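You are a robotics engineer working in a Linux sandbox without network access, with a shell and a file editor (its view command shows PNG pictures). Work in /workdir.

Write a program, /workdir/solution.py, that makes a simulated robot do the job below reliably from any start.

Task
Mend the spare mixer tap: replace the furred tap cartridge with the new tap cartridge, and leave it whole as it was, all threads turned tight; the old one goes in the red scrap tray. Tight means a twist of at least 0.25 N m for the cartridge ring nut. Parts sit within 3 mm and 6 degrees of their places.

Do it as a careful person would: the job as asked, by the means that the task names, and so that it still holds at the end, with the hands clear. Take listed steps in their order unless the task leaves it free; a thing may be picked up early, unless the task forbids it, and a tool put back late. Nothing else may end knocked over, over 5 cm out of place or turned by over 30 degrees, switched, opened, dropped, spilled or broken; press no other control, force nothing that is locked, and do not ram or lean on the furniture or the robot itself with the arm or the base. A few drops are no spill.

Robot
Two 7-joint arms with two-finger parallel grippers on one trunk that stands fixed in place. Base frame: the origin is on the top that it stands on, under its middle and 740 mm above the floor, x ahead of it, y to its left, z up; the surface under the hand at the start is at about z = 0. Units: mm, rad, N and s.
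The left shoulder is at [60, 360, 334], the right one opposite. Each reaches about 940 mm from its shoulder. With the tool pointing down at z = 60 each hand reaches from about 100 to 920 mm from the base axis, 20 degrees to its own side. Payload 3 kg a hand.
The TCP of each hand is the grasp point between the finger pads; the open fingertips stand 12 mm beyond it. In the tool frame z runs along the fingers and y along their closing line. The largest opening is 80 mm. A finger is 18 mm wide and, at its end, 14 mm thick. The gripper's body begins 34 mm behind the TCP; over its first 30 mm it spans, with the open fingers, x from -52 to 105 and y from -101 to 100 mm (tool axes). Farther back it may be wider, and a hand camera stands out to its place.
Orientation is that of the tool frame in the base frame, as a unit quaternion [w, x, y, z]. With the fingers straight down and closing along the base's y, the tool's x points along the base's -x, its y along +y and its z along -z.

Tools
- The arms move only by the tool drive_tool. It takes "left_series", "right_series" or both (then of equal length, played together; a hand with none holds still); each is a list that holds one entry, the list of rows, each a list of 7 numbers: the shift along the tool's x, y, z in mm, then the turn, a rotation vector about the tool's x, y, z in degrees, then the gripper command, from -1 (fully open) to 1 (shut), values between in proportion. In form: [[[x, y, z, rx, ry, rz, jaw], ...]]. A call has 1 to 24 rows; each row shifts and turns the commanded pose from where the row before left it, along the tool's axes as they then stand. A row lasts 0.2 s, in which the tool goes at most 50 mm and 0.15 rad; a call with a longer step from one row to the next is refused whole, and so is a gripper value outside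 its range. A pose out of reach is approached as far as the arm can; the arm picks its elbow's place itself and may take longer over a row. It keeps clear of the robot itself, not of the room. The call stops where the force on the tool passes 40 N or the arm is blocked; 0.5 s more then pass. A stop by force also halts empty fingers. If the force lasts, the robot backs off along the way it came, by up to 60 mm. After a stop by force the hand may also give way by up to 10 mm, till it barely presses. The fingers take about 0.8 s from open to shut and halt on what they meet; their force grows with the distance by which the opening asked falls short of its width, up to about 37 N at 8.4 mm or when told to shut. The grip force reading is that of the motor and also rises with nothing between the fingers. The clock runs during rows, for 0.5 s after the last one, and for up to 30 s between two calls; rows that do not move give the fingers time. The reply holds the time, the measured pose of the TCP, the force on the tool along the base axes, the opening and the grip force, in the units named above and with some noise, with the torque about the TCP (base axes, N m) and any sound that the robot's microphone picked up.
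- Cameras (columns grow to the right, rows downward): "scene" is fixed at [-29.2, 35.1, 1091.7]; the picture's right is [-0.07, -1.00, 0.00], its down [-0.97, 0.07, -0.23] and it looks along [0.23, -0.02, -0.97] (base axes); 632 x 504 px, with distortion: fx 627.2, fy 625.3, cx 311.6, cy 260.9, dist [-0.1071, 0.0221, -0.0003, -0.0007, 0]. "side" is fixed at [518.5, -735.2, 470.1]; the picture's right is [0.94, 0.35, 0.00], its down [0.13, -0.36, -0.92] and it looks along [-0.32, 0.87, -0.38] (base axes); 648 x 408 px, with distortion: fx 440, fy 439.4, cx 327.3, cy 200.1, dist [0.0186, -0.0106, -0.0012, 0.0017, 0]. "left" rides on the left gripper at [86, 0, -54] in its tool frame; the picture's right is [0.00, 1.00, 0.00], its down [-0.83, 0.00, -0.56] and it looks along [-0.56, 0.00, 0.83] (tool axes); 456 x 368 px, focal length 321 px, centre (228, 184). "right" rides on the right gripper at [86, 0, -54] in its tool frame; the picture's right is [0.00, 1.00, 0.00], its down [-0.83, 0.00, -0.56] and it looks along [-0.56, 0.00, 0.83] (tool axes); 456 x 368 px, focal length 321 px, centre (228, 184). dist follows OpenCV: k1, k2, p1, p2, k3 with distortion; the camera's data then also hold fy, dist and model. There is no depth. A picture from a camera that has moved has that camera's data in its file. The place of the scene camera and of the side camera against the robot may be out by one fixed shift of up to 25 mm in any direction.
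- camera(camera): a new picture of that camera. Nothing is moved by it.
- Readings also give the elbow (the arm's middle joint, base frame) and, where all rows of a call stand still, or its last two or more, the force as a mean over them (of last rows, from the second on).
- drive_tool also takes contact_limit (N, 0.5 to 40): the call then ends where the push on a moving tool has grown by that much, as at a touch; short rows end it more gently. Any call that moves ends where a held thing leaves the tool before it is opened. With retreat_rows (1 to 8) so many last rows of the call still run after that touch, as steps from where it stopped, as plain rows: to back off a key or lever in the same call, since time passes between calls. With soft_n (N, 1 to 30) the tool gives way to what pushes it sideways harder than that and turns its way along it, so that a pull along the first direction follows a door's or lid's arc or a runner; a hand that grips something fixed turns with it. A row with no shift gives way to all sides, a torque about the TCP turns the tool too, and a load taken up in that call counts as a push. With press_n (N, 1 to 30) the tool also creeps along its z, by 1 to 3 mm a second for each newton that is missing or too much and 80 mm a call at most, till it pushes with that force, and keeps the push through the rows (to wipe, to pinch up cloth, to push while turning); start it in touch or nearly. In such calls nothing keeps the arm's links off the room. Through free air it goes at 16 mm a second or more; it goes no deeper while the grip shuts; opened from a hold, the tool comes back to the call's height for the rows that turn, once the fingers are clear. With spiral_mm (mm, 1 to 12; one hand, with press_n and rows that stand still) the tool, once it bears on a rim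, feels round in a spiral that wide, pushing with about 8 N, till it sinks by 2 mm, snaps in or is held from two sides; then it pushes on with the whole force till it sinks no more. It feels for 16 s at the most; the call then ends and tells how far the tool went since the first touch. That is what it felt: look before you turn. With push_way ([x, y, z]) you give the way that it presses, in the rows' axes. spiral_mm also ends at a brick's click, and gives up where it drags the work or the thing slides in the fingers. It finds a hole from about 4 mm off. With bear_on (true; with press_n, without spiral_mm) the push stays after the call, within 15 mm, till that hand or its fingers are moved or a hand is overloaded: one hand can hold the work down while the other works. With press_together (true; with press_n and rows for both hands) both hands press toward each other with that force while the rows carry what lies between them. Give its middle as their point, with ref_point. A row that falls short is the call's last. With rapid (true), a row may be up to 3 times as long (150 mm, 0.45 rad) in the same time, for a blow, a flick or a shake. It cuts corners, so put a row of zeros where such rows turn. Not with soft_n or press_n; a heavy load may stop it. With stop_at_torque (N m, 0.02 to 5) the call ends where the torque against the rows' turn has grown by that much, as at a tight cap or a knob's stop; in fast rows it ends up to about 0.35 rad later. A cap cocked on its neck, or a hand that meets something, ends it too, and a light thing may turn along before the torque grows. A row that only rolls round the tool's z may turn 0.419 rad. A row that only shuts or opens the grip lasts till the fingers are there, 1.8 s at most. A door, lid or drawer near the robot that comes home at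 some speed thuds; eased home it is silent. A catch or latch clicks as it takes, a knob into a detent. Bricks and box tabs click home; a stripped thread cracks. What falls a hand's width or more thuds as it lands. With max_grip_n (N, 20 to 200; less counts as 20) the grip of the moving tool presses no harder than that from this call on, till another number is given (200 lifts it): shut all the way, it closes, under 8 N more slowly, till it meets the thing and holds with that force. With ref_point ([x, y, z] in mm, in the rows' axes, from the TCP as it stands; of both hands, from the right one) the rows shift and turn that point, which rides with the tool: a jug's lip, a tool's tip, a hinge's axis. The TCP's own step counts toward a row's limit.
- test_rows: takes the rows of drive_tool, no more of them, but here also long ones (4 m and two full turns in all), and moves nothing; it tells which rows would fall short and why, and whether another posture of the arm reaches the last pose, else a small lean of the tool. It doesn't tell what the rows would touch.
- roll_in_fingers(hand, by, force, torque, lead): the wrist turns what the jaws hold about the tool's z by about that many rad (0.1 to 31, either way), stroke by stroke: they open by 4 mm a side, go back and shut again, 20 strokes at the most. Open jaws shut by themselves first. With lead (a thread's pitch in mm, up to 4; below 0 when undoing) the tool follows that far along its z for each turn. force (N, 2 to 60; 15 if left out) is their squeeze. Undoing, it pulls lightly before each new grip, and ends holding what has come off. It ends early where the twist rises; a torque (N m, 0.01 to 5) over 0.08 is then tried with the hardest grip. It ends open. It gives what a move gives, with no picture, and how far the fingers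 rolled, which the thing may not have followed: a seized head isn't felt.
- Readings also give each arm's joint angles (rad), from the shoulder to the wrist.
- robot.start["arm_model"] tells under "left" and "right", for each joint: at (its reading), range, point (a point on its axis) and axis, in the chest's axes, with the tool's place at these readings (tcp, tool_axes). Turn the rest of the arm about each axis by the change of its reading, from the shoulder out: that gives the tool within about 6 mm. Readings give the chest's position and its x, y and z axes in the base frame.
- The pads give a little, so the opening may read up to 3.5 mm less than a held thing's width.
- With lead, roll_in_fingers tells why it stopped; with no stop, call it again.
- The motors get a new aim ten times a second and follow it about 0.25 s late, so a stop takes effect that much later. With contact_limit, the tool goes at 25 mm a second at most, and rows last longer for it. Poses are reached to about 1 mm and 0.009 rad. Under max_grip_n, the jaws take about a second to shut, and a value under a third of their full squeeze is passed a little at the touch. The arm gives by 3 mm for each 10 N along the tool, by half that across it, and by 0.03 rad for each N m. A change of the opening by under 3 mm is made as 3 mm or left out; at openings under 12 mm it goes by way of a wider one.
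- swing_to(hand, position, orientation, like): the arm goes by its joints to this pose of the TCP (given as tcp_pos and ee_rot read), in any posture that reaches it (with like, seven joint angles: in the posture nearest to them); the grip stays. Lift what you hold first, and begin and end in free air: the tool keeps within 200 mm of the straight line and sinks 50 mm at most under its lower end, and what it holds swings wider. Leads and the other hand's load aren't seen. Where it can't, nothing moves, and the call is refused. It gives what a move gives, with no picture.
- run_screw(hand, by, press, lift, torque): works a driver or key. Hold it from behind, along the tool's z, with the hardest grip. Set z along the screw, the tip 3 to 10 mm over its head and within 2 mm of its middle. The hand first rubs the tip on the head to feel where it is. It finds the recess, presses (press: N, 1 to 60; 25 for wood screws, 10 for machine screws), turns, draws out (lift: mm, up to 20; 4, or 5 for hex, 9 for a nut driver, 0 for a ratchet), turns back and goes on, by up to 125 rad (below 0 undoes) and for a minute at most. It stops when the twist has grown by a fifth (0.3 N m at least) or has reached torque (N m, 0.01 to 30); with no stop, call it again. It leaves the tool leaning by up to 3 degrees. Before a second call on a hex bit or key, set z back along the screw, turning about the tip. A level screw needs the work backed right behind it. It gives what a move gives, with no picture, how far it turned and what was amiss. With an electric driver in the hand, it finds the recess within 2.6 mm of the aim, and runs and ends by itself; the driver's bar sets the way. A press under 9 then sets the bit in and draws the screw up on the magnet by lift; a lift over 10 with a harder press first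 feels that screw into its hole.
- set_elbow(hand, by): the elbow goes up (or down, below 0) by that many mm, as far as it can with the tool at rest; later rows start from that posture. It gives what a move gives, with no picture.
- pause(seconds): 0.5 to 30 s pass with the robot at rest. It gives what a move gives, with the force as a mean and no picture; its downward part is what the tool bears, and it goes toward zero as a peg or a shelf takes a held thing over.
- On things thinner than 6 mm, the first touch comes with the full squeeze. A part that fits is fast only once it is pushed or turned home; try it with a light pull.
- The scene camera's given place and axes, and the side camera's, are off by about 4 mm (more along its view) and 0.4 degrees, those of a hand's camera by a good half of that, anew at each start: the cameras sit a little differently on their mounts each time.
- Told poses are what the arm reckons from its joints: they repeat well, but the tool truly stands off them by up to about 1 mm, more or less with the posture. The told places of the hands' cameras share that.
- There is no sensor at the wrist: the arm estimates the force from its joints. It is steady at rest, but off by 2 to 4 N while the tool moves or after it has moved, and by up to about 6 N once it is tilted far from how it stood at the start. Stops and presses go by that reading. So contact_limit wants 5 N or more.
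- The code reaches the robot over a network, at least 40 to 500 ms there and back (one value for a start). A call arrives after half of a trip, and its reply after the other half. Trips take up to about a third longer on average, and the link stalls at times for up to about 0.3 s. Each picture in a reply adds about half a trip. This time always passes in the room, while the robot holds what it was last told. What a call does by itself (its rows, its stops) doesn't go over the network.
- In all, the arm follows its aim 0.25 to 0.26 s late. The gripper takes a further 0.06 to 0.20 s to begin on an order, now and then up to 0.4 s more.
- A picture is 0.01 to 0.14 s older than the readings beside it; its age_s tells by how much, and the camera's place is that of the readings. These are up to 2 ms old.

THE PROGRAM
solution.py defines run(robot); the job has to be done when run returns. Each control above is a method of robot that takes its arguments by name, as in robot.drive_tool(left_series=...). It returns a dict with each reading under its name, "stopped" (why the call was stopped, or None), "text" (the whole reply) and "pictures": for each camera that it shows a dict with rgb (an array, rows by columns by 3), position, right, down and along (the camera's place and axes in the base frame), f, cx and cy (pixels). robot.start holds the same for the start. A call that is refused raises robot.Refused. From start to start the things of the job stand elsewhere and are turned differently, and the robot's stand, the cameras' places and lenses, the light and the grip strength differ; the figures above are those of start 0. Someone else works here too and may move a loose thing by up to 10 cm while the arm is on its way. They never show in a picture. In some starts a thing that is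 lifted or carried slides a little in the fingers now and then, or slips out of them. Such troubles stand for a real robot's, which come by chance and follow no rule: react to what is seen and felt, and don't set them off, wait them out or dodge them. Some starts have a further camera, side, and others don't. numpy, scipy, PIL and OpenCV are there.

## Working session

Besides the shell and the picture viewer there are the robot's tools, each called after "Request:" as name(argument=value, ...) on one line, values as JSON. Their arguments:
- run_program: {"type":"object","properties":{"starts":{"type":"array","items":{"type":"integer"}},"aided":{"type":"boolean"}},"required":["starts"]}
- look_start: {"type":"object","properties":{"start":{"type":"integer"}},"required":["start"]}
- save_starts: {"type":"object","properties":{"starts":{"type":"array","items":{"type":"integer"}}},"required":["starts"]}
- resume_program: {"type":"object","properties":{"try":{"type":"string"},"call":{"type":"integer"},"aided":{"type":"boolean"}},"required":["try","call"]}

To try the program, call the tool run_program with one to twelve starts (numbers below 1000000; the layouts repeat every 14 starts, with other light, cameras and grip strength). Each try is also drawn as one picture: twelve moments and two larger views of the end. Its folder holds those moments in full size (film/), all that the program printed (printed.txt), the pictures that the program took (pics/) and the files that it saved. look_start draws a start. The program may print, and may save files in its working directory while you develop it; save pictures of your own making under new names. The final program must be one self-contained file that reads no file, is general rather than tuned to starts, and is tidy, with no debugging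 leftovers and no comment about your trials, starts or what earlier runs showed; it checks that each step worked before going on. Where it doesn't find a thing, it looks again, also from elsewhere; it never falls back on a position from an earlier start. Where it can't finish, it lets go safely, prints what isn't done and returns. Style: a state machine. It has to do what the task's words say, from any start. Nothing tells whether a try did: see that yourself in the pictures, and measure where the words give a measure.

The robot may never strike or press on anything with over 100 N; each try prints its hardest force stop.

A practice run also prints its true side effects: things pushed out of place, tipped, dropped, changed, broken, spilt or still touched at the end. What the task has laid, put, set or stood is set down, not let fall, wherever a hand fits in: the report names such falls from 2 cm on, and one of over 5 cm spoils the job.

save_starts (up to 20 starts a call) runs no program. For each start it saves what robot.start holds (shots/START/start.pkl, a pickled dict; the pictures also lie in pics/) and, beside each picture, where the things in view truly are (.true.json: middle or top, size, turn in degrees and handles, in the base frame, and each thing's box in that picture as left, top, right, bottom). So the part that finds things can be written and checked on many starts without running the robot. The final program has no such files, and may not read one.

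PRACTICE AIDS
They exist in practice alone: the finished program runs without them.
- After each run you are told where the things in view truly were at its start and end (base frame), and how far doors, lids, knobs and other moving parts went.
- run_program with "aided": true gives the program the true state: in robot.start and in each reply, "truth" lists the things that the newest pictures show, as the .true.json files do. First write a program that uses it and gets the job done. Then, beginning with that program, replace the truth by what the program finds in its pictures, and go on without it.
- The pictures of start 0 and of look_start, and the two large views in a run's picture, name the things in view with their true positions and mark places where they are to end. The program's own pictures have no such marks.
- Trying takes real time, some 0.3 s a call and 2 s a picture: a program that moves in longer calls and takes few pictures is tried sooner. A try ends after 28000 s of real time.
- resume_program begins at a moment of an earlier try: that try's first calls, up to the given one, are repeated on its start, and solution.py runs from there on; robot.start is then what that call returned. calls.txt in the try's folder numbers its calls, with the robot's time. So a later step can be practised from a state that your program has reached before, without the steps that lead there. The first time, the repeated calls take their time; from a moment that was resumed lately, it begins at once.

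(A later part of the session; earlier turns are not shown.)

```bash
cd /workdir/dev; sed -n 1,450p src/f_job.py
```

```text
# --------------------------------------------------------------------------------------- job

HOVER = 65.0            # a grasp is looked at from this far back
HAND_HEIGHT = 105.0     # the least height of an empty hand on its way
CARRY_HEIGHT = 40.0     # how high a part is lifted off the table
SAG = 20.0              # how much lower a part may hang that has slipped
TIGHT_TWIST = 0.5       # N m, twice what the ring nut needs
SEEN = 0.22             # the share of its edges from which on a thing counts as seen
GLIMPSED = 0.17         # the same for a thing that is seen from two sides
FLAT = (5, 5, 0, 0, 0, 5)       # leeways for a fit: on a level surface, and any way at all
FREE = (5, 5, 5, 9, 9, 9)
PITCHES = (0, -12, -25, -35, -50, 12, 22, 30, 36)                         # of the grasps worth trying
LEVER_TURNS = np.array([0, 12, -12, 24, -24, 180, 168, 192, 156, 204.0])     # of the hand against the handle


class State(Enum):
    SURVEY = auto()         # map the table from above
    MEASURE_TAP = auto()    # find the tap exactly with the hand's camera
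    DECIDE = auto()         # choose the next step from where the parts are
    FETCH = auto()          # take a part up from the table, or pull it off the tap
    SHIFT = auto()          # get any hold on a part that lies too cramped for a proper one
    UNSCREW = auto()        # undo the ring nut and lift it off
    PARK = auto()           # stand the held part on the table
    SCRAP = auto()          # set the old cartridge down in the tray
    MOUNT = auto()          # put the held part on the tap
    TIGHTEN = auto()        # screw the ring nut tight
    SEARCH = auto()         # look for a part that is not where it was
    RECOVER = auto()        # get clear after a step has gone wrong
    RESCUE = auto()         # put a part that is held askew down in the open
    INSPECT = auto()        # look the finished job over and withdraw
    GIVE_UP = auto()        # let go safely and say what is not done
    DONE = auto()


class Job:
    """The state machine. Each state does one step, checks it, and returns the next state."""

    STEPS, TROUBLES = 160, 14       # it gives up after so many of either

    def __init__(self, robot):
        self.robot, self.room = robot, Room()
        self.arms = [Arm(robot, side, self.room) for side in ("left", "right")]
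        self.worker = self.scrapper = None  # the arms that are to work on the tap and to go to the tray
        self.arm = None                     # the arm that is in use
        self.tap = self.tray = None
        self.overheads, self.close_views = [], []
        self.scene_shift = np.zeros(3)      # the error of the scene camera's told place
        self.measured = False
        self.lies = {}                      # the parts that are not in the hand, as last seen
        self.lost = {}                      # the parts to be searched for, with the places where they last were
        self.losses = []                    # each part that was lost, with the place
        self.part = None                    # the part that the present step is about
        self.hold = None                    # how the hand holds it, while it does
        self.screwed = THREAD_TURN          # how far the ring nut is turned on
        self.axis = None                    # where the ring nut's axis is, as seen and then as felt
        self.strokes = None                 # the yaws between which the hand can turn the ring nut
        self.lever_costs = None             # what speaks against each of the LEVER_TURNS on the tap
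        self.scrapped, self.fitted = False, []
        self.handovers = 0                  # how often the old cartridge has been left to the other hand

    def run(self):
        state, troubles = State.SURVEY, 0
        for step in count():
            if state is State.DONE:
                return
            try:
                if state is not State.GIVE_UP and (step > self.STEPS or troubles > self.TROUBLES):
                    raise Stuck("too much has gone wrong")
                state = getattr(self, state.name.lower())()
            except (Trouble, self.robot.Refused) as trouble:
                print(f"{state.name.lower()}: {trouble}")
                state, troubles = State.RECOVER, troubles + 1
            except Exception as reason:
                print(f"Giving up: {reason}.")
                state = State.DONE if state is State.GIVE_UP else State.GIVE_UP

    # The states.

    def survey(self):
        pictures = self.robot.start["pictures"]
        self.overheads = [View(pictures["scene"])]
        self.close_views = [View(pictures[arm.side]) for arm in self.arms]
        self.spot_layout()
        for arm in self.arms[::-1]:
            self.put_away(arm)
        self.overheads.insert(0, self.overhead())
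        self.spot_layout()
        arm = self.bring_out(self.arms[0]) if self.tap is None or self.tray is None else self.arms[0]
        self.arm, rest = arm, arm.pose
        for twist in (0, 1.6 * arm.twist_middle):
            if arm.travel(rest + [0, 0, 0, twist, 0]):
                self.close_views.append(arm.look())
        self.spot_layout()
        if self.tap is None or self.tray is None:
            raise Stuck("the tap or the scrap tray is nowhere to be seen")
        self.worker = self.scrapper = self.arms[0]
        return State.MEASURE_TAP

    def measure_tap(self):
        arm, rough, whole = self.bring_out(self.worker), self.tap.foot, assembly([LEVER, NUT, OLD])
        poses = poses_over(rough, 235.0, np.arange(0, 360, 15.0))
        costs, views = arm.cost(poses, 0), []
        while not views:
            pose = arm.reach(poses, costs, 0)
            if pose is None:
                raise Stuck("the tap cannot be made out from close by")
            costs[abs(wrap(poses[:, 3] - pose[3])) < 25] = np.inf
            view = arm.look()
            found = search(whole, [Lie.standing(rough, 0, turn) for turn in range(0, 360, 6)], view, 36, FLAT)
            found = fit(whole, found.lie, [view], (5, 5, 3, 0, 0, 5))
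            views = [view] * int(found.share > 0.3)
        self.place_tap(found.lie)
        for z, sides in ((225, (0.05, 0.9)), (175, (0.92, 0.5, 0.05))):
            low, high = self.yaw_window(z, 140, 80)
            for side in sides:
                if arm.travel(pose_at(self.tap.foot, z, low + side * (high - low))):
                    arm.raise_elbow()
                    views.append(arm.look())
        tap, arm.mount = calibrate(whole, self.tap, views)
        self.place_tap(tap)

        self.scene_shift = tap.foot - rough
        for view in self.overheads:
            view.origin = view.told_origin + self.scene_shift
        self.overheads.append(self.overhead())
        self.close_views += views
        self.measured, self.axis = True, tap.foot
        self.spot_layout()
        self.strokes = self.yaw_window(NUT.seat + NUT.grip, 120, NUT.width + 16)
        self.lever_costs = self.rate_lever_turns()
        if NEW not in self.lies:
            self.lost[NEW] = tap.foot
        return State.DECIDE

    def decide(self):
        due = next((part for part in (NEW, NUT, LEVER) if part not in self.fitted), None)
        in_the_way = [part for part in (LEVER, NUT, OLD, NEW) if part not in self.fitted and self.on_tap(part)]
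        if self.hold:
            if self.part is OLD:
                return State.SCRAP
            return State.MOUNT if self.part is due and self.scrapped and not in_the_way else State.PARK
        if self.lost:
            self.part = next(iter(self.lost))
            return State.SEARCH
        if due is NUT and in_the_way == [NUT] and self.on_thread():
            return State.TIGHTEN
        self.part = in_the_way[0] if in_the_way else due if self.scrapped else OLD
        if self.part is None:
            return State.INSPECT
        return State.UNSCREW if self.part is NUT and self.on_thread() else State.FETCH

    def fetch(self):
        part, lie = self.part, self.lies[self.part]
        from_tap, grasps = self.on_tap(part), self.grasps(part, lie)
        if not grasps:
            return State.SHIFT
        poses, widths, costs = grasps
        back = max(HOVER, HAND_HEIGHT - lie.at(part.middle)[2])
        opening = min(widths[costs.argmin()] + (26 if from_tap else 34), 80)
        pose = self.reach_by_either(poses, costs, back, self.around(part), opening)
        if pose is None:
            return State.SHIFT
        width, grasp = widths[(poses == pose).all(axis=1)][0], Lie.of_tool(pose).within(lie)

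        for distance in (0,) if from_tap else (28, 0):
            if not self.see_again(part, SEEN if distance else SEEN / 2):
                self.arm.retreat(backed_off(pose, back))
                return self.lose(part, lie.at(part.middle))
            tool = grasp.out_of(self.lies[part])
            if apart(tool.foot, pose) > 9 and distance:
                return State.DECIDE
            self.approach(backed_off(pose_of(tool.foot, tool.axes), distance))
        self.close_on(width)
        self.take_up(self.lies[part])
        self.lift()
        return State.DECIDE

    def shift(self):
        part, lie = self.part, self.lies[self.part]
        back = max(HOVER, HAND_HEIGHT - lie.at(part.middle)[2])
        for opening, ignore in () if self.on_tap(part) else ((62, []), (80, []), (80, ["margin"])):
            poses = self.rough_grasps(part, lie, opening)
            costs = abs(poses[:, 4]) / 3 + poses[:, 2]
            pose = self.reach_by_either(poses, costs, back, self.around(part) + ignore, opening)
            if pose is not None:
                break
        else:
            print(f"Neither hand can get at what looks like the {part.name}.")
            return self.lose(part, lie.at(part.middle))
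        if not self.see_again(part, SEEN / 2) or apart(self.lies[part].foot, lie.foot) > 6:
            return self.lose(part, lie.at(part.middle))
        self.approach(pose)
        self.arm.grip = self.arm.jaws(*np.linspace(opening, 0, 12), 0)
        self.take_up(lie)
        return State.RESCUE if self.arm.grip > 4 else State.RECOVER

    def unscrew(self):
        low, high = self.strokes
        arm = self.grip_nut(low)
        while True:
            self.screwed -= high - low
            self.stroke(high)
            if self.screwed < 240:
                z = arm.measured()[2]
                arm.move(raised(arm.pose, 4.5), rest=3)
                if arm.measured()[2] > z + 3 and arm.force()[2] > -5:
                    break
            if self.screwed < -THREAD_TURN:
                raise Stuck("the ring nut does not come loose")
            self.grip_nut(low, again=True)
        self.screwed = 0.0
        self.take_up(Lie.standing(self.axis, arm.measured()[2] - NUT.grip))
        self.lift()
        return State.DECIDE

    def park(self):
        arm, part = self.arm, self.part
        poses, costs = self.free_spots()
        pose = arm.reach(raised(poses, CARRY_HEIGHT), costs, 0, onward=-CARRY_HEIGHT - 4)
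        if pose is None:
            raise Stuck(f"there is no room for the {part.name}")
        lie = self.touch_down(0.0)
        self.release()
        if lie.tilt > 8 or part.lowest(lie) > 4:
            return self.lose(part, lie.at(part.middle))
        self.note(part, Lie.standing(lie.foot, 0, lie.heading))
        return State.DECIDE

    def scrap(self):
        arm, height = self.arm, TRAY_RIM + 18
        for leeway in (25, 25, 45, 45):
            poses, costs = self.tray_poses()
            if arm.reach(raised(poses, height - TRAY_FLOOR), costs, 0, onward=TRAY_FLOOR - height) is None:
                return self.hand_over()
            floor = spot_tray_floor(arm.look(), self.tray.foot)
            if floor is not None and apart(floor, self.held().at(OLD.middle)) < leeway:
                break
            self.find_tray(floor)
        else:
            raise Trouble("the scrap tray is not under the hand")
        try:
            arm.move(arm.pose + np.r_[(floor - self.held().at(OLD.middle))[:2] / 2, 0, 0, 0])
            lie = self.touch_down(TRAY_FLOOR)
        except OutOfReach:
            self.lift()
            return self.hand_over()
        self.release()
        self.scrapped = self.shows_in_tray(arm.look())
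        return State.DECIDE if self.scrapped else self.lose(OLD, lie.foot)

    def mount(self):
        arm, part = self.arm, self.part
        entry = MOUTH if part is NEW else STEM_TOP
        home = part.seat + (THREAD_PITCH * THREAD_TURN / 360 if part is NUT else 0)
        if arm is not self.worker or abs(self.hold.upright_pitch) > (27 if part is NEW else 14):
            return State.PARK
        if part is LEVER:
            yaws = [self.tap.heading + arm.measured()[3] - self.held().heading]
        elif part is NUT:
            yaws = self.strokes[1] - np.arange(0, 30, 5.0)
        else:
            yaws = np.arange(0, 360, 15.0)
        poses = np.array([self.hold.pose_for(self.tap.foot, home, yaw) for yaw in yaws])
        costs = arm.cost(raised(poses, -8 * (part is NEW)), 0, self.around(part))
        if part is NUT:
            costs += self.strokes[1] - yaws
        pose = arm.reach(raised(poses, entry + 20 - home), costs, 0, onward=home - entry - 20)
        if pose is None:
            return State.PARK

        for ahead, aside in ((0, 0), (0, 0), (1.6, 0), (-1.6, 0), (0, 1.6), (0, -1.6)):
            view = arm.look()
            self.see_held(view)
            aim = self.see_tap(view).foot + ahead * level(pose[3]) + aside * level(pose[3] + 90)
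            arm.move(self.hold.pose_for(aim, entry + 5, pose[3]), rest=2)
            arm.settle(0.5)
            arm.lower(self.hold.pose_for(aim, home - 1, pose[3]))
            if part is LEVER and self.held().foot[2] > home + 3.5:
                arm.feel_in()
            if self.held().foot[2] < home + 3.5:
                break
            arm.move(raised(arm.pose, entry + 20 - self.held().foot[2]), step=8, rest=1)
        else:
            print(f"The {part.name} does not go on; taking it anew.")
            return State.PARK

        arm.press({NEW: 26, NUT: 7, LEVER: 33}[part], 5)
        self.note(part, Lie.standing(self.tap.foot, home, self.tap.heading))
        self.release()
        for _ in range(2):
            if part is LEVER and not arm.latched:
                self.press_lever()
        if not self.check_seat(part, home) or part is LEVER and not arm.latched:
            return self.lose(part, self.tap.foot)
        if part is not NUT:
            self.fitted.append(part)
        return State.DECIDE

    def tighten(self):
        low, high = self.strokes
        arm = self.grip_nut(high)
        while self.screwed < THREAD_TURN - 90:
            turn = min(high - low, THREAD_TURN - 70 - self.screwed)
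            self.screwed += turn
            if self.stroke(high - turn, stop_at_torque=0.6):
                self.screwed = THREAD_TURN
            self.grip_nut(high, again=True)
        for _ in range(8):
            tight = arm.roll(by=6.0, force=60, torque=TIGHT_TWIST, lead=THREAD_PITCH)
            if tight:
                break
        self.screwed = THREAD_TURN
        self.note(NUT, Lie.standing(self.tap.foot, NUT.seat))
        self.release()
        arm.untwist()
        if not tight or not self.check_seat(NUT, NUT.seat):
            raise Trouble("the ring nut is not tight on its seat")
        self.fitted.append(NUT)
        return State.DECIDE

    def search(self):
        part = self.part
        self.room.things["unseen"] = [Block(self.tap.foot, 170, 45)]
        for place in self.places_to_search(self.lost[part]):
            view = self.look_at(place, 265)
            for guess in self.guesses(part, view, place) if view else ():
                lie = self.confirm(part, guess, view)
                if lie:
                    del self.lost[part], self.room.things["unseen"]
                    self.note(part, lie)
                    self.map_room()
                    self.scrapped |= part is OLD and self.surface(lie.at(part.middle)) == TRAY_FLOOR
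                    return State.DECIDE
        raise Stuck(f"the {part.name} is nowhere to be found within reach")

    def recover(self):
        arm = self.arm
        if arm is None or not self.measured:
            raise Stuck("the tap could not be measured")
        grip, arm.grip = arm.grip, 0.0
        arm.grip = opening = arm.jaws(arm.opening)
        if self.hold and opening < 4:
            self.lose(self.part, self.held().at(self.part.middle))
        if self.hold and opening < grip - 3:
            return State.RESCUE
        if not self.hold:
            arm.jaws(max(opening + 16, 40))
            arm.retreat(backed_off(arm.pose, 30), step=8)
            arm.retreat(raised(arm.pose, np.clip(200 - arm.pose[2], 0, 40)), step=8, rest=1)
        else:
            self.lift()
        return State.DECIDE

    def rescue(self):
        arm, lie = self.arm, self.held()
        self.take_up(Lie(lie.foot - SAG * UP, lie.axes))
        self.get_clear()
        places, room = self.free_places()
        poses = arm.pose + (places - point(lie.at(self.part.middle), self.part.lowest(self.held()) - 15)) @ np.eye(3, 5)
        costs = apart(poses, arm.pose) / 12 - np.minimum(room, 100) + 25 * self.losses_at(places, 40)
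        if arm.reach(poses, costs + arm.cost(poses, 0), 0) is None:
            raise Stuck(f"there is no room for the {self.part.name}")
        self.lower_and_let_go()
        return self.lose(self.part, arm.pose)

    def inspect(self):
        for arm in self.arms:
            self.put_away(arm)
        if not self.worker.latched:
            self.fitted.remove(LEVER)
            return State.DECIDE
        if not self.shows_in_tray(self.overhead()):
            view = self.look_at(self.tray.foot, 265)
            if view and not self.shows_in_tray(view):
                self.scrapped = False
                return self.lose(OLD, self.tray.foot)
            self.put_away(self.arm)
        print("The tap has its new cartridge, and the old one is in the scrap tray.")
        return State.DONE

    def give_up(self):
        undone = [f"the {part.name} is not fitted" for part in (NEW, NUT, LEVER) if part not in self.fitted]
        print("Not done:", "; ".join(["the old cartridge is not in the tray"] * (not self.scrapped) + undone))
        for step in (self.park, self.lower_and_let_go, lambda: self.put_away(self.arm)):
            with suppress(Trouble, Stuck, self.robot.Refused):
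                if self.arm and (self.hold or step != self.park):
                    step()
        return State.DONE

    # What is where.

    def note(self, part, lie):
        self.lies[part] = lie
        self.room.things[part.name] = [Block(centre, centre[2] + 0.7 * radius, radius) for centre, radius in
                                       zip(lie.at(part.balls[:, :3]), part.balls[:, 3])]

    def forget(self, part):
        self.lies.pop(part, None)
        self.room.things.pop(part.name, None)

    def lose(self, part, place):
        print(f"Looking for the {part.name}.")
        self.forget(part)
        self.lost[part], self.hold, self.arm.load = point(place, 0), None, NO_LOAD
        self.losses.append((part, place))
        return State.DECIDE

    def hand_over(self):
        """The arm in use cannot reach into the tray: have the old cartridge parked for the other one."""
        self.scrapper = next(arm for arm in self.arms if arm is not self.arm)
        self.handovers += 1
        if self.handovers > 4:
            raise Stuck("the scrap tray is out of reach")
        return State.PARK

    def taker(self):
        """The arm that should take the present part up."""
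        return self.scrapper if self.part is OLD else self.worker

    def take_up(self, lie):
        """From now on the part, which lies so, rides with the hand."""
        self.forget(self.part)
        self.hold = Hold(self.part, lie.within(self.arm.tool()))
        self.arm.load = np.c_[self.hold.lie.at(self.part.balls[:, :3]), self.part.balls[:, 3]]

    def held(self):
        return self.hold.lie.out_of(self.arm.tool())

    def on_tap(self, part):
        middle = self.lies[part].at(part.middle) if part in self.lies else None
        return middle is not None and apart(middle, self.tap.foot) < 35 and middle[2] > 65

    def on_thread(self):
        return self.on_tap(NUT) and self.lies[NUT].foot[2] < NUT.seat + 7.5

    def around(self, part):
        """The things that the hand may come close to when it handles this part."""
        if part in self.lies and not self.on_tap(part):
            return [part.name, "tray"]
        return ["tap", part.name] + [other.name for other in self.lies if self.on_tap(other)]

    def place_tap(self, lie):
        tap = self.tap = Lie.standing(lie.foot, 0, lie.heading)
        self.room.things["tap"] = [Block(tap.foot, MOUTH, 26), Block(tap.foot, 7, 0, tap.heading, PLATE),
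                                   Block(tap.foot, 18, 0, tap.heading, PLINTH),
                                   Block(tap.at((55, 0, 0)), 75, 15, tap.heading, (50, 0))]
        for part in (LEVER, NUT, OLD):
            self.note(part, Lie.standing(tap.foot, part.seat, tap.heading))

    def place_tray(self, place, heading):
```

```bash
cd /workdir/dev; sed -n 451,900p src/f_job.py
```

```text
        self.tray = Lie.standing(place, 0, heading)
        self.room.things["tray"] = [Block(place, TRAY_RIM, 12, heading, np.array(TRAY) - 10)]
        self.room.things["tray's rim"] = [
            Block(self.tray.foot + out * level(heading + turn), TRAY_RIM, 0, heading + turn, (0, along))
            for turn, (out, along) in zip((0, 90, 180, 270), (TRAY, TRAY[::-1]) * 2)]

    # Seeing.

    def overhead(self):
        view = View(self.robot.camera(camera="scene")["pictures"]["scene"])
        view.origin = view.told_origin + self.scene_shift
        return view

    def spot_layout(self):
        """Take from the pictures so far where the things roughly are, and map the room round them."""
        def first(spot):
            return next((found for found in map(spot, self.overheads + self.close_views) if found is not None), None)

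        tap, tray, blue = None if self.measured else first(spot_tap), first(spot_tray), first(spot_blue)
        if tap is not None:
            self.tap = Lie.standing(tap)
            self.room.things["tap"] = [Block(tap, 150, 125)]
            self.arms.sort(key=lambda arm: abs(apart(tap, arm.shoulder) - 500))
        if tray is not None:
            self.place_tray(*tray)
        if blue is not None:
            self.note(NEW, Lie.standing(blue))
        self.map_room()

    def map_room(self):
        small = [(thing.foot, half[0] + 10) for thing, half in ((self.tap, PLATE), (self.tray, TRAY)) if thing]
        self.room.map(self.overheads, self.close_views, small)

    def see_tap(self, view):
        """Where this picture shows the tap; seen from the pose of the work, it shares that pose's errors."""
        found = fit(assembly(filter(self.on_tap, self.lies)), self.tap, [view], (0.7, 0.7, 0.7, 0, 0, 0))
        return found.lie if found.share > SEEN else self.tap

    def see_on_tap(self, part, view):
        """The part's lie on the tap, or None if this picture looks more like the tap without it."""
        tap = self.see_tap(view)
        if part is LEVER:
            lies = [Lie.standing(tap.foot, part.seat + rise, turn) for rise in (0, 6) for turn in range(0, 360, 6)]
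            lever = search(part.solids, lies, view, 0, (1, 1, 3, 0, 0, 5)).lie
            tap = Lie.standing(tap.foot, tap.foot[2], lever.heading)
        rest = assembly(other for other in self.lies if other is not part and self.on_tap(other))
        heights = part.seat + np.arange(-2, 13, 0.5)
        gains = [Outline(rest + [solid.lifted(z) for solid in part.solids], tap, view).gain(tap) for z in heights]
        if max(gains) - Outline(rest, tap, view).gain(tap) < (-20 if part is NUT else 60):
            return None
        return Lie.standing(tap.foot, heights[np.argmax(gains)], tap.heading)

    def see_again(self, part, least):
        """Check from close by that the part is where it was, and bring its lie on the table up to date."""
        view = self.arm.look()
        if self.on_tap(part):
            return self.see_on_tap(part, view) is not None
        found = search(part.solids, [self.lies[part]], view, 14, FLAT)
        if found.share > SEEN:
            self.note(part, found.lie)
        return found.share > least

    def see_held(self, view):
        """Measure how the part lies in the fingers now: it may have slid down or swung."""
        tool, long = self.arm.tool(), self.part in (OLD, NEW)
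        leeway = (0.7 * long, 2, 4, 0, 3 * long, 0)
        guesses = [self.hold.lie.nudged(np.array([*tool.axes[2] * -slide, 0, swing, 0]))
                   for slide, swing in [(0, 0), (3.5, 0), (7, 0), (12, 0)] + [(0, 7), (0, -7)] * long]
        fits = [fit(self.part.solids, guess.out_of(tool), [view], leeway, tool) for guess in guesses]
        found = max(fits, key=lambda found: found.gain * (1.12 if found is fits[0] else 1))
        if found.share > (0.15 if abs(self.hold.upright_pitch) < 30 else 0.28):
            self.take_up(found.lie)

    def check_seat(self, part, z):
        """Tell whether a picture shows the part on the tap at this height, and facing the tap's way."""
        lie = self.see_on_tap(part, self.arm.look())
        return lie is not None and abs(lie.foot[2] - z) < 3 and abs(wrap(lie.heading - self.tap.heading)) < 4

    def shows_in_tray(self, view):
        """Tell whether this picture shows something of the old cartridge's size amid the tray's red."""
        points = GRID + 0.7 * TRAY_RIM * UP
        red = (view.from_above(view.red, points) > 0.5) & (apart(GRID, self.tray.foot) < 190)
        if not red.any():
            return False
        inside = cv2.fillConvexPoly(np.zeros(red.shape, np.uint8), cv2.convexHull(max(blobs(red), key=len)), 1)
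        other = cv2.erode(inside, disc(2)) & (view.from_above(~view.red & ~view.table, points) > 0.5)
        return cv2.morphologyEx(other, cv2.MORPH_OPEN, disc(2)).any()

    def find_tray(self, floor):
        """The tray is not where it was: go by the piece of it that shows, or look for it from above."""
        found = floor, self.tray.heading
        if floor is None:
            self.put_away(self.arm)
            found = spot_tray(self.overhead())
            self.bring_out(self.arm)
        if found is None:
            raise Trouble("the scrap tray is not to be seen")
        self.place_tray(*found)

    def look_at(self, place, distance, unlike=None):
        """A hand's picture of a place from this far, if possible from another side than a given view; or None."""
        target = point(place, 110 if apart(place, self.tap.foot) < 30 else 15)
        yaws, pitches, farther = np.array(list(product(np.arange(0, 360, 15.0), (0, -15, -30, 15), (0, 100)))).T
        poses = np.c_[np.tile(target, (len(yaws), 1)), yaws, pitches]
        poses[:, :3] -= tool_axes(poses) @ CAMERA + (distance + farther[:, None]) * (tool_axes(poses) @ CAMERA_AIM)
        poses[:, 2] = np.maximum(poses[:, 2], HAND_HEIGHT)
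        costs = abs(pitches + 5) / 3 + farther / 3
        if unlike:
            costs += np.maximum(75 - abs(wrap(poses[:, 3] - bearing(target - unlike.origin))), 0) / 2
        return None if self.reach_by_either(poses, costs, 0, [], 80.0) is None else self.arm.look()

    def places_to_search(self, last):
        """Where a part was last, then what has changed as seen from above, then all over the table."""
        yield last
        for arm in self.arms:
            self.put_away(arm)
        spots = self.strange_spots(self.overhead(), last, 900, self.overheads[0])
        yield from sorted(spots, key=lambda spot: apart(spot, last))[:6]
        places = GRID[45::45, 10::45].reshape(-1, 3)
        places = places[self.room.clearance(places, 0.0, self.arm, self.room.things) > 0]
        yield from places[np.argsort(apart(places, last))][:20]

    def strange_spots(self, view, near, span, before=None):
        """Places where this picture shows something small that is not known, or that an earlier one did not show."""
        def in_sight(spot):
            ray = spot + 20 * UP + np.arange(0, 400, 8)[:, None] * unit(view.origin - spot)
            looker = None if before else self.arm
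            return self.room.clearance(ray[ray[:, 2] < view.origin[2]], 0.0, looker, self.room.things).min() > -10

        blocks = [block for name, blocks in self.room.things.items() for block in blocks
                  if name not in ("unseen", "tray") and (block.height > 20 or not before)]
        known = view.covered(block.corners() for block in blocks) | (view.unchanged(before) if before else False)
        return list(filter(in_sight, spot_loose(view, known, near, span)))

    def surface(self, place):
        """The height of what a thing at this place rests on."""
        for thing, half, z in ((self.tap, PLINTH, 18.0), (self.tap, PLATE, 6.5), (self.tray, TRAY, TRAY_FLOOR)):
            if (abs(thing.local(point(place, 0))[:2]) < half).all():
                return z
        return 0.0

    def unexplained(self, view):
        """This view without the edges of the tap and of the other parts."""
        others = view.covered(lie.at(solid.places) for part, lie in self.lies.items() for solid in part.solids)
        return view.without(ndimage.binary_dilation(others), self.tap.at(Outline(TAP, self.tap, view).places))

    def losses_at(self, places, span):
        """How often the present part has been lost within this span of each place."""
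        return sum(apart(places, place) < span for part, place in self.losses if part is self.part)

    def guesses(self, part, view, place):
        """The lies that this picture suggests for the part round the place, the likeliest first."""
        spots = self.strange_spots(view, place, 190)
        spots = [spot for spot in spots if view.project(spot)[1] < 0.8 * len(view.rgb)][:5]
        spots += [place] * all(apart(spot, place) > 20 for spot in spots)
        plain = self.unexplained(view)
        fits = [search(part.solids, part.rests(spot, self.surface(spot)), plain, 20, FLAT) for spot in spots]
        lies = [found.lie for found in sorted(fits, key=lambda found: -found.share) if found.share > GLIMPSED]
        lies = [lie for lie in lies if self.losses_at(lie.at(part.middle), 12) < 3][:3]
        seated = self.see_on_tap(part, view) if apart(place, self.tap.foot) < 150 else None
        return [seated] * (seated is not None) + lies

    def confirm(self, part, guess, first):
        """Look at a guess closely from another side. Returns the part's lie, if both pictures show it."""
        place = guess.at(part.middle)
        second = self.look_at(place, 175, first)
        if second is None:
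            return None
        if place[2] > 65:
            return self.see_on_tap(part, second)
        views = [self.unexplained(view) for view in (first, second)]
        self.close_views[10:] = self.close_views[10:][-4:] + views
        found = search(part.solids, part.rests(place, self.surface(place)), views[1], 12, FLAT)
        if self.arm is self.worker:     # only its camera is measured well enough for two views to agree
            flat, free = (best_of(fit(part.solids, lie, views, leeway) for lie in (guess, found.lie))
                          for leeway in (FLAT, FREE))
            found = free if free.gain > 1.25 * flat.gain else flat
        column, row = np.maximum(second.project(found.lie.at(part.middle)).astype(int) - 25, 0)
        blue = second.blue[row:row + 50, column:column + 50].sum() > 375
        return found.lie if found.share > GLIMPSED and blue == (part is NEW) else None

    # Choosing poses.

    def yaw_window(self, z, most, opening):
        """With the hand over the tap: the widest range of yaw, up to the given one, that it has at this height."""
        arm = self.worker
        yaws = bearing(self.tap.foot - arm.shoulder) + arm.twist_middle + np.arange(-140, 141, 5.0)
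        poses = poses_over(self.tap.foot, z, yaws)
        room = np.minimum(arm.clearance(poses, ["tap"] + [part.name for part in (LEVER, NUT, OLD, NEW)], opening), 45)
        steps = most // 5
        while steps > 5:
            least = np.lib.stride_tricks.sliding_window_view(room, steps + 1).min(axis=1)
            first = np.argmax(least - abs(np.arange(len(least)) - len(least) / 2) / 10)
            if least[first] < 8:
                steps -= 1
                continue
            barred = [end for end, beyond in ((first, -6), (first + steps, 6))
                      if not arm.can_turn(poses[first + steps // 2], poses[end] + [0, 0, -2, beyond, 0])]
            if not barred:
                return yaws[first], yaws[first + steps]
            room[barred] = 0
        raise Stuck("there is no room to turn the hand over the tap")

    def rate_lever_turns(self):
        """With the hand over the tap: what speaks against each turn of the hand for pressing the lever on."""
        arm = self.worker
        poses = poses_over(self.tap.foot, LEVER.seat + LEVER.grip, self.tap.heading + LEVER_TURNS)
        costs = arm.cost(poses, HOVER, ["tap"] + [part.name for part in (LEVER, NUT, OLD, NEW)], 68.0)
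        cramped = [np.isinf(cost) or not arm.can_turn(pose, raised(pose, -14)) for pose, cost in zip(poses, costs)]
        return np.minimum(costs + abs(wrap(LEVER_TURNS)) / 12 + 20 * np.array(cramped), 80)

    def grasps(self, part, lie):
        """Poses that take hold of the part, with its width at each and what speaks against each."""
        axis, floor, slanted = lie.axes[:, 2], part.lowest(lie), 8 < lie.tilt < 172
        if slanted:
            yaws = bearing(axis) + np.array([0.0, 180.0])
        elif part is LEVER:
            yaws = bearing(lie.axes[:, 0]) + (LEVER_TURNS if lie.tilt < 90 else np.array([90, -90, 70, -70, 110, -110]))
        else:
            yaws = np.arange(0, 360, 15.0)
        against = np.zeros(len(yaws))
        if part is LEVER and lie.tilt <= 8:
            against = 1.5 * self.lever_costs
        options = []
        for (rank, (height, width)), (yaw, cost), pitch in product(enumerate(part.grips), zip(yaws, against), PITCHES):
            if pitch and self.on_tap(part) and not slanted:
                continue
            pose = np.r_[lie.at((0, 0, height)), yaw, pitch]
            rise = max(floor + 1 + least_height(pitch) - pose[2], 0)
            pose = raised(pose, rise)
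            if rise > 6 or not straddles(pose, width, part, lie):
                continue
            hold = Hold(part, lie.within(Lie.of_tool(pose)))
            if part is OLD:
                cost += abs(pitch)
            else:
                cost += 1.2 * min(abs(hold.upright_pitch), 25) + 2 * hold.best_pitch()[1]
            options.append((pose, width, cost + 12 * (rank if lie.tilt < 45 else len(part.grips) - 1 - rank)))
        return [np.array(column) for column in zip(*options)]

    def rough_grasps(self, part, lie, opening):
        """Poses at any yaw that have the part between the fingers, which will turn it as they close."""
        places = lie.at([part.middle, (0, 0, part.skin[:, 2].max() / 2)])
        poses = [np.r_[place + rise * UP, yaw, pitch]
                 for place, rise, yaw, pitch in product(places, (0, 6), range(0, 360, 15), (0, -20, -40, 18, 30))]
        return np.array([pose for pose in poses if pose[2] > part.lowest(lie) + least_height(pose[4])
                         and straddles(pose, opening - 9, part, lie)]).reshape(-1, 5)

    def free_places(self):
        """Up to 400 places of free table within the taker's reach, and the room round each."""
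        places = GRID[::3, ::3].reshape(-1, 3)
        reach = apart(places, self.taker().shoulder)
        places = places[(places[:, 0] > 80) & (apart(places, self.tap.foot) < 520) & (reach > 320) & (reach < 780)]
        room = self.room.clearance(places + 15 * UP, 0.0, self.arm)
        between = np.linspace(places, self.tap.foot, 12) + 40 * UP
        usable = (room > 26) & (self.room.clearance(between, 0.0, self.arm, self.room.things).min(axis=0) > 0)
        if not usable.any():
            raise Stuck(f"there is no room for the {self.part.name}")
        every = usable.sum() // 400 + 1
        return places[usable][::every], room[usable][::every]

    def free_spots(self):
        """Poses that set the held part down as upright as can be, on free table where it can be taken again."""
        arm, part = self.arm, self.part
        pitch, _ = self.hold.best_pitch()
        fall = self.hold.fall(pitch)
        places, room = self.free_places()
        wanted = 45 if abs(pitch - self.hold.upright_pitch) < 8 else 90
        costs = apart(places, self.tap.foot) / 12 - np.minimum(room, wanted) / 2

        yaws = np.arange(0, 360, 20.0)
        shifts = places[:, None] @ np.eye(3, 5)
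        poses = shifts + [self.hold.pose_for((0, 0), fall, yaw, pitch) for yaw in yaws]
        again = shifts + poses_over((0, 0), part.grip, yaws)
        if part is LEVER:
            turn = LEVER_TURNS[self.lever_costs.argmin()]
            again[..., 3] += self.hold.lie.out_of(Lie.of_tool(pose_at((0, 0), 0, 0, pitch))).heading + turn
        load, arm.load = arm.load, NO_LOAD
        regrasp = self.taker().cost(again, HOVER, ["arms"] * (arm is not self.taker()), 80.0)
        arm.load = load
        regrasp = regrasp if part is LEVER else regrasp.min(axis=1, keepdims=True)
        twisting = abs(arm.polar(poses)[..., 3] - arm.polar(arm.pose)[3]) / 30
        costs = costs[:, None] + twisting + np.minimum(regrasp, 200) + arm.cost(poses, 35, opening=70.0)
        best = np.arange(len(places)), costs.argmin(axis=1)
        return poses[best], costs[best]

    def tray_poses(self):
        """Poses that set the old cartridge in the tray, standing or lying; steep ones as a last resort."""
        arm, poses, costs = self.arm, [], []
        outward = bearing(self.tray.foot - arm.shoulder)
        place, steepest = self.tray.foot + 8 * level(outward), -30 if self.handovers < 2 else -45
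        for pitch, twist in product(np.arange(steepest, 21, 5.0), range(-120, 121, 30)):
            tilt = abs(wrap(pitch - self.hold.upright_pitch))
            if not self.hold.fall(pitch):
                poses.append(self.hold.pose_for(place, TRAY_FLOOR, outward + twist, pitch))
                costs.append(0.8 * min(tilt, abs(tilt - 90)))
        poses = np.array(poses).reshape(-1, 5)
        return poses, costs + arm.cost(poses, HOVER, ["tray", "tray's rim"], 50.0)

    # Going places.

    def reach_by_either(self, poses, costs, back, ignore, opening):
        """Let whichever hand can go and wait so far behind the best of these poses. Returns that pose, or None."""
        for arm in sorted(self.arms, key=lambda arm: arm is not self.taker()) if len(poses) else ():
            total = costs + arm.cost(poses, back, ignore + ["arms"] * (arm is not self.arm), opening)
            if np.isfinite(total).any():
                self.bring_out(arm).jaws(opening)
                pose = arm.reach(poses, total, back)
                if pose is not None:
                    return pose
        return None

    def put_away(self, arm):
        """An idle arm goes up and aside; one beside the tap points away from it, to leave the most room."""
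        if arm.way_back is not None:
            return
        outward = np.sign(arm.shoulder[1])
        poses = arm.aloft(outward * np.arange(30.0, -70, -10))
        poses = np.vstack([poses[arm.clearance(poses) > arm.ROOMY], arm.home])
        if arm.reach(poses, np.arange(len(poses)), 0) is None:
            raise Stuck(f"the {arm.side} arm cannot withdraw")
        arm.swing(arm.pose)
        arm.way_back = arm.polar(arm.pose)[0]
        if self.tap and apart(self.tap.foot, arm.shoulder) < 420 and arm is not self.arms[0] and len(self.fitted) < 3:
            arm.sweep(outward * np.clip(abs(wrap(bearing(arm.shoulder - self.tap.foot))) - 10, 80, 150))

    def bring_out(self, arm):
        for other in self.arms:
            if other is not arm:
                self.put_away(other)
        if arm.way_back is not None:
            turn = arm.polar(arm.pose)[0]
            for turn in np.linspace(turn, arm.way_back, int(np.ceil(abs(turn - arm.way_back) / 50)) + 1)[1:]:
                arm.swing(arm.aloft(turn))
        self.arm, arm.way_back = arm, None
        return arm

    # Handling.

    def approach(self, pose):
        if self.arm.move(pose, step=8, rest=2, contact_limit=12):
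            self.arm.barred.append(pose)
            for part, lie in list(self.lies.items()):
                if part is not self.part and not self.on_tap(part) and apart(lie.foot, pose) < 130:
                    self.lose(part, lie.at(part.middle))
            raise Trouble(f"something is in the way of the {self.part.name}")
        self.arm.settle(0.8)

    def close_on(self, width):
        self.arm.grip = self.arm.jaws(width + 6, width + 3, width, width - 3, 0, 0)
        if abs(self.arm.grip - width) > 4.5:
            self.lose(self.part, self.arm.pose)
            raise Trouble(f"the fingers closed to {self.arm.grip:.0f} mm, not on the {self.part.name}")

    def get_clear(self):
        """Draw the held part off the tap, or lift it off the table."""
        arm, lie = self.arm, self.held()
        low = self.part.lowest(lie)
        if apart(lie.foot, self.tap.foot) < 20 and low > 30:
            top = STEM_TOP if self.on_tap(OLD) or self.on_tap(NEW) else MOUTH
            arm.move(raised(arm.pose, max(top + 18 - low, 5)), step=4, rest=1)
        elif low < CARRY_HEIGHT:
            distance = (CARRY_HEIGHT - low) / max(np.cos(np.radians(arm.pose[4])), 0.6)
            arm.retreat(backed_off(arm.pose, distance), step=10, rest=1)

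    def lift(self):
        self.get_clear()
        self.see_held(self.arm.look())

    def touch_down(self, z):
        """Lower the held part till it rests on the surface at this height. Returns how it lies then."""
        arm = self.arm
        self.see_held(arm.look())
        fall = self.hold.fall(arm.pose[4])
        floor = z + hang(TIP_CORNERS, arm.pose[4]) + 1
        arm.lower(raised(arm.pose, max(z + (fall or -3) - self.part.lowest(self.held()), floor - arm.pose[2])))
        lie = self.held()
        if self.part.lowest(lie) > z + fall + 10:
            self.room.things[f"obstacle {len(self.room.things)}"] = [Block(lie.foot, self.part.lowest(lie), 30)]
            raise Trouble(f"the {self.part.name} has touched something on its way down")
        arm.ease()
        self.note(self.part, lie)
        return lie

    def release(self):
        arm = self.arm
        width = float(arm.read("opening"))
        self.hold, arm.load = None, NO_LOAD
        arm.slacken()
        arm.jaws(width + 3, width + 9, width + 26)
        arm.retreat(backed_off(arm.pose, 35))
        arm.retreat(raised(arm.pose, max(HOVER - 35, HAND_HEIGHT - arm.pose[2])), rest=1)
        arm.settle()

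    def lower_and_let_go(self):
        arm = self.arm
        if self.hold:
            arm.move(pose_at(arm.pose, least_height(arm.pose[4]) + 2, *arm.pose[3:]), step=3, contact_limit=7)
        if arm.opening == 0:
            self.release()

    def nut_pose(self, place, yaw):
        undone = THREAD_TURN - np.clip(self.screwed, 0, THREAD_TURN)
        return pose_at(place, NUT.seat + NUT.grip + THREAD_PITCH * undone / 360, yaw)

    def grip_nut(self, yaw, again=False):
        """Take hold of the ring nut on its thread: coming from afar, or again after a stroke."""
        self.part, arm, pose = NUT, self.bring_out(self.worker), self.nut_pose(self.axis, yaw)
        if again:
            arm.move(self.nut_pose(arm.measured(), arm.pose[3]))
            arm.slacken()
            arm.jaws(NUT.width + 16)
            arm.drive(np.linspace(arm.pose, pose, int(np.ceil(abs(yaw - arm.pose[3]) / 22)) + 1)[1:])
            arm.settle()
        else:
            arm.jaws(NUT.width + 24)
            if arm.reach(pose[None], [0], HOVER) is None:
                raise Stuck("the hand cannot get at the ring nut")
            self.approach(pose)
            arm.pose = pose
        self.close_on(NUT.width)
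        return arm

    def stroke(self, yaw, **options):
        """Turn the gripped nut to this yaw, following its thread; screwing on, bear on it a little."""
        arm, start = self.arm, self.arm.measured()
        pose = raised(self.nut_pose(self.axis, yaw), -1.5 * (yaw < arm.pose[3]))
        rows = int(np.ceil(abs(yaw - arm.pose[3]) / 12))
        stopped = arm.drive([*np.linspace(arm.pose, pose, rows + 1)[1:], pose], **options)
        if abs(arm.pose[3] - start[3]) > 45:
            self.axis = pivot(start, arm.measured())    # the nut has led the hand round its true axis
        return stopped

    def press_lever(self):
        """Press the lever home with the shut fingers."""
        arm = self.arm
        arm.jaws(0)
        top = pose_at(self.tap.foot, LEVER.seat + 27 + FINGERTIP, arm.pose[3])
        arm.move(raised(top, 40))
        arm.lower(top)
        arm.press(35, 6)
        arm.move(raised(top, 40))
        arm.jaws(68)


def run(robot):
    Job(robot).run()
```

```bash
cd /workdir/dev; cat stub.py; cat replay.py; cat mont.py; cat log.py; cat dbg.py; ls ../runs/073_start126 ../runs/073_start126/pics; cat ed.py
```

```text
NAMES={LEVER:'mixer lever',NUT:'cartridge ring nut',OLD:'furred tap cartridge',NEW:'new tap cartridge'}
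def true_lie(spy,part):
    t=spy.truth[NAMES[part]]; c=np.array(t['centre'],float)
    if t['tilt']>8: raise Stuck(f'tilted {t}')
    if part is LEVER:
        h=t['yaw']-90; return Lie.standing(c-34*level(h),round(c[2]-16),h)
    return Lie.standing(c,max(0,c[2]-part.height/2-.5))
def _tap(s,arm,views):
    return Lie.standing(s.robot.truth['cartridge ring nut']['centre'],0,s.robot.truth['mixer lever']['yaw']-90)
def _held(s,arm): arm.look()
def _loose(s,arm,part):
    arm.look(); s.note(part,true_lie(s.robot,part))
def _find(s,part):
    lie=s.lies.get(part) or true_lie(s.robot,part)
    for arm in (s.arm,*s.arms):
        P=[p for pitch in (0,-15,-30) for p in s.yaws_by_room(arm,lie.foot,190.,pitch,())[:2]]
        if P and s.reach(s.bring_out(arm),P,0): break
    arm.look(); s.note(part,true_lie(s.robot,part)); return s.lies[part]
OFF={}; VERBOSE=False
Job.see_lever_on_tap=_tap; Job.see_held=_held; Job.see_loose=_loose; Job.find=_find
Job.aim_off=lambda s,part: np.array(OFF.get(part,(0,0,0)),float)
def run(robot):
    Job(Spy(robot,VERBOSE)).run()
"""replay a run's recorded replies through its own (or the present) program, up to call n; returns the Job"""
import pickle,glob,cv2,numpy as np,os,sys
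class End(BaseException): pass
def replay(run,n,own=True,quiet=True):
    d=glob.glob(f'/workdir/runs/{run}*')[0]; G={'__name__':'sol'}
    exec(open(d+'/solution.py' if own else '/workdir/solution.py').read(),G); G['OFFLINE']=True
    G['_p']=(lambda *a:None) if quiet else print
    f=open(d+'/replay.pkl','rb')
    class R:
        start=pickle.load(f); k=0
        class Refused(Exception): pass
        def __getattr__(s,name):
            def call(**kw):
                if s.k>=n:
                    if s.free: return {}
                    raise End
                nm,k0,r=pickle.load(f); s.k+=1
                assert nm==name,(s.k,nm,name)
                for p in r['pictures'].values(): p['rgb']=cv2.imdecode(p['rgb'],1)
                return r
            return call
    r=R(); r.free=False; jobs=[]; init=G['Job'].__init__
    def ini(s,robot): jobs.append(s); init(s,robot)
    G['Job'].__init__=ini
    try: G['run'](r)
    except End: pass
    r.free=True
    return jobs[0],G
import sys,pickle,numpy as np,cv2
def load(s): return pickle.load(open(f'/workdir/shots/{s}/start.pkl','rb'))
def mont(ims,cols,size=None):
    if size is None: size=(max(i.shape[1] for i in ims),max(i.shape[0] for i in ims))
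    out=[]
    for i in ims:
        c=np.zeros((size[1],size[0],3),np.uint8)
        s=min(size[0]/i.shape[1],size[1]/i.shape[0])
        j=cv2.resize(i,None,fx=s,fy=s,interpolation=cv2.INTER_AREA if s<1 else cv2.INTER_CUBIC)
        c[:j.shape[0],:j.shape[1]]=j[:size[1],:size[0]]; out.append(c)
    while len(out)%cols: out.append(np.zeros_like(out[0]))
    return np.vstack([np.hstack(out[i:i+cols]) for i in range(0,len(out),cols)])
def save(n,im): cv2.imwrite(n,im[...,::-1])


# ---- dev only
import pickle, time as _time
np.set_printoptions(precision=1, suppress=True, linewidth=220)
OFFLINE=False
class Spy:
    """Wraps the robot: prints each call, saves pictures with truth."""
    def __init__(s, robot, verbose=True):
        s.r=robot; s.start=robot.start; s.last=robot.start; s.Refused=robot.Refused; s.n=0; s.tag=''; s.log=[]; s.verbose=verbose
        s.truth={t['name']:t for t in robot.start.get('truth') or []}
        if not OFFLINE: pickle.dump(dict(robot.start),open('replay.pkl','wb'))
    def __getattr__(s,name):
        def call(**kw):
            try: r=getattr(s.r,name)(**kw)
            except s.Refused as e:
                _p('   REFUSED',name,e); raise
            s.n+=1
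            q=dict(r); q['pictures']={c:dict(p,rgb=cv2.imencode('.png',p['rgb'])[1]) for c,p in (r.get('pictures') or {}).items()}
            if not OFFLINE:
                with open('replay.pkl','ab') as o: pickle.dump((name,kw,q),o)
            if name=='camera':
                c=kw['camera']; p=dict(r['pictures'][c]); p['rgb']=cv2.imencode('.png',p['rgb'][...,::-1])[1]
                for t in r.get('truth') or []: s.truth[t['name']]=t
                import sys; f=sys._getframe(1); st=[]
                while f and len(st)<4: st.append(f.f_code.co_name); f=f.f_back
                rec=dict(n=s.n,cam=c,tag=s.tag,stack=st,pic=p,truth=r.get('truth'),rd={k:v for k,v in s.last.items() if k not in('pictures','truth','arm_model')})
                if not OFFLINE:
                    with open('log.pkl','ab') as o: pickle.dump(rec,o)
                if True: _p(f'  {s.n} pic {c} {st[1:3]}',' | '.join(f"{t['name'][:6]} {[int(v) for v in t['centre']]} {t['yaw']:.0f} {t['tilt']}" for t in r.get('truth') or [] if any(k in t['name'] for k in('cartridge','lever'))))
            elif name=='test_rows':
                bad=[v for k,v in r.items() if 'fall short' in k and v]
                if bad: _p(f'  {s.n} test short',str(bad)[:150])
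            else:
                s.last=r; h=kw.get('hand') or ('left' if 'left_series' in kw else 'right')
                ex=[l for l in r['text'].split('\n') if not l.startswith(('chest','left_','right_','t:','right joints','left joints','stopped'))]
                R=Rotation.from_quat(np.roll(r[h+'_ee_rot'],-1)).as_matrix(); yaw=bearing(R[:,1])-90; pit=np.degrees(np.arctan2(R[:,2]@level(yaw),-R[2,2]))
                _p(f"  {s.n} {name[:5]} {h[0]} t{r['t']:.0f} {np.array(r[h+'_tcp_pos'])} {wrap(yaw):.1f} {pit:.1f} F{np.array(r.get(h+'_mean force',r[h+'_wrist_force']))} Mz{r[h+'_ft_torque'][2]} o{r[h+'_opening']} g{r[h+'_gripper_force']:.0f} q3 {r[h+'_joint angles'][2]:.1f}",(r['stopped'] or '')[:60],str(ex)[:120] if ex else '')
            return r
        return call

# ---- dev only
VERBOSE=False
NAMES={LEVER:'mixer lever',NUT:'cartridge ring nut',OLD:'furred tap cartridge',NEW:'new tap cartridge'}
def _p(*a): open('dbg.txt','a').write(' '.join(str(x) for x in a)+'\n')
_fit=fit
def _wrap(name,cls=Job):
    f=getattr(cls,name)
    def g(s,*a,**k):
        n=s.robot.n; r=f(s,*a,**k)
        ex=''
        if name=='see_held': ex=f'{s.hold.lie.foot} up {s.hold.upright_pitch:.1f}'
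        if name=='see_tap': ex=f'{r.foot-s.tap.foot}'
        if name in('see_again','confirm'): l=r if name=='confirm' else s.lies.get(a[0]); ex=f'{a[0].name} {l.foot} h{l.heading:.0f} t{l.tilt:.0f}' if l else ''
        if name=='guesses': ex=str([(f.foot.round().tolist(),round(f.tilt)) for f in r])
        if name=='see_on_tap': ex=f'{r.foot} {r.heading:.1f}' if r else 'none'
        _p('   ',s.robot.n,name,r if isinstance(r,(bool,np.bool_)) else '',ex,f'share {LAST[0].share:.2f}' if cls is Job else ''); return r
    setattr(cls,name,g)
LAST=[Fit(None,0,0)]
def fit(*a,**k):
    LAST[0]=_fit(*a,**k); return LAST[0]
for _n in 'see_held see_on_tap see_again confirm guesses check_seat shows_in_tray'.split(): _wrap(_n)
for _n in 'roll make_room'.split(): _wrap(_n,Arm)
_yw=Job.yaw_window
def _y(s,*a): r=_yw(s,*a); _p('    window',a,np.array(r)); return r
Job.yaw_window=_y
def _state(name):
    f=getattr(Job,name)
    def g(s):
        if name!='decide':
            _p(s.robot.n,f"t{s.robot.last['t']:.0f}",name.upper(),s.part.name if s.part else '',s.arm.side if s.arm else '')
            try: open(f'job{s.robot.n}.pkl','wb').write(pickle.dumps(dict(state=name,screwed=s.screwed,scrapped=s.scrapped,fitted=[p.name for p in s.fitted]))) if False else None
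            except Exception: pass
        return f(s)
    setattr(Job,name,g)
for _s in State:
    if _s is not State.DONE: _state(_s.name.lower())
def run(robot):
    Job(Spy(robot,VERBOSE)).run()
    import resource; _p('PEAK MB',resource.getrusage(0).ru_maxrss//1024,resource.getrlimit(resource.RLIMIT_AS))
_rl=Job.rate_lever_turns
def _r(s): r=_rl(s); _p('    lever turns',r); return r
Job.rate_lever_turns=_r
_bo=best_of
def best_of(f): LAST[0]=_bo(f); return LAST[0]
def print(*a):
    import builtins,traceback,sys
    builtins.print(*a); _p('   PRINT',*a)
    if sys.exc_info()[0] and not issubclass(sys.exc_info()[0],(Trouble,Stuck)): builtins.print(traceback.format_exc()[-900:])
../runs/073_start126:
calls.txt
film
film.png
pics
printed.txt
solution.py

../runs/073_start126/pics:
000_left.json
000_left.png
000_right.json
000_right.png
000_scene.json
000_scene.png
000_side.json
000_side.png
008_scene.json
008_scene.png
010_right.json
010_right.png
013_right.json
013_right.png
a='/workdir/dev/src/a_head.py'; b='/workdir/dev/src/b_view.py'; c='/workdir/dev/src/c_survey.py'
d='/workdir/dev/src/d_parts.py'; e='/workdir/dev/src/e_motion.py'; j='/workdir/dev/src/f_job.py'
def sub(f,x,y,n=1):
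    s=open(f).read(); assert s.count(x)==n,(f,x,s.count(x)); open(f,'w').write(s.replace(x,y))
def between(f,x,y,new):
    s=open(f).read(); assert s.count(x)==1,(x,s.count(x)); i=s.index(x); k=s.index(y,i+len(x)); open(f,'w').write(s[:i]+new+s[k:])
```

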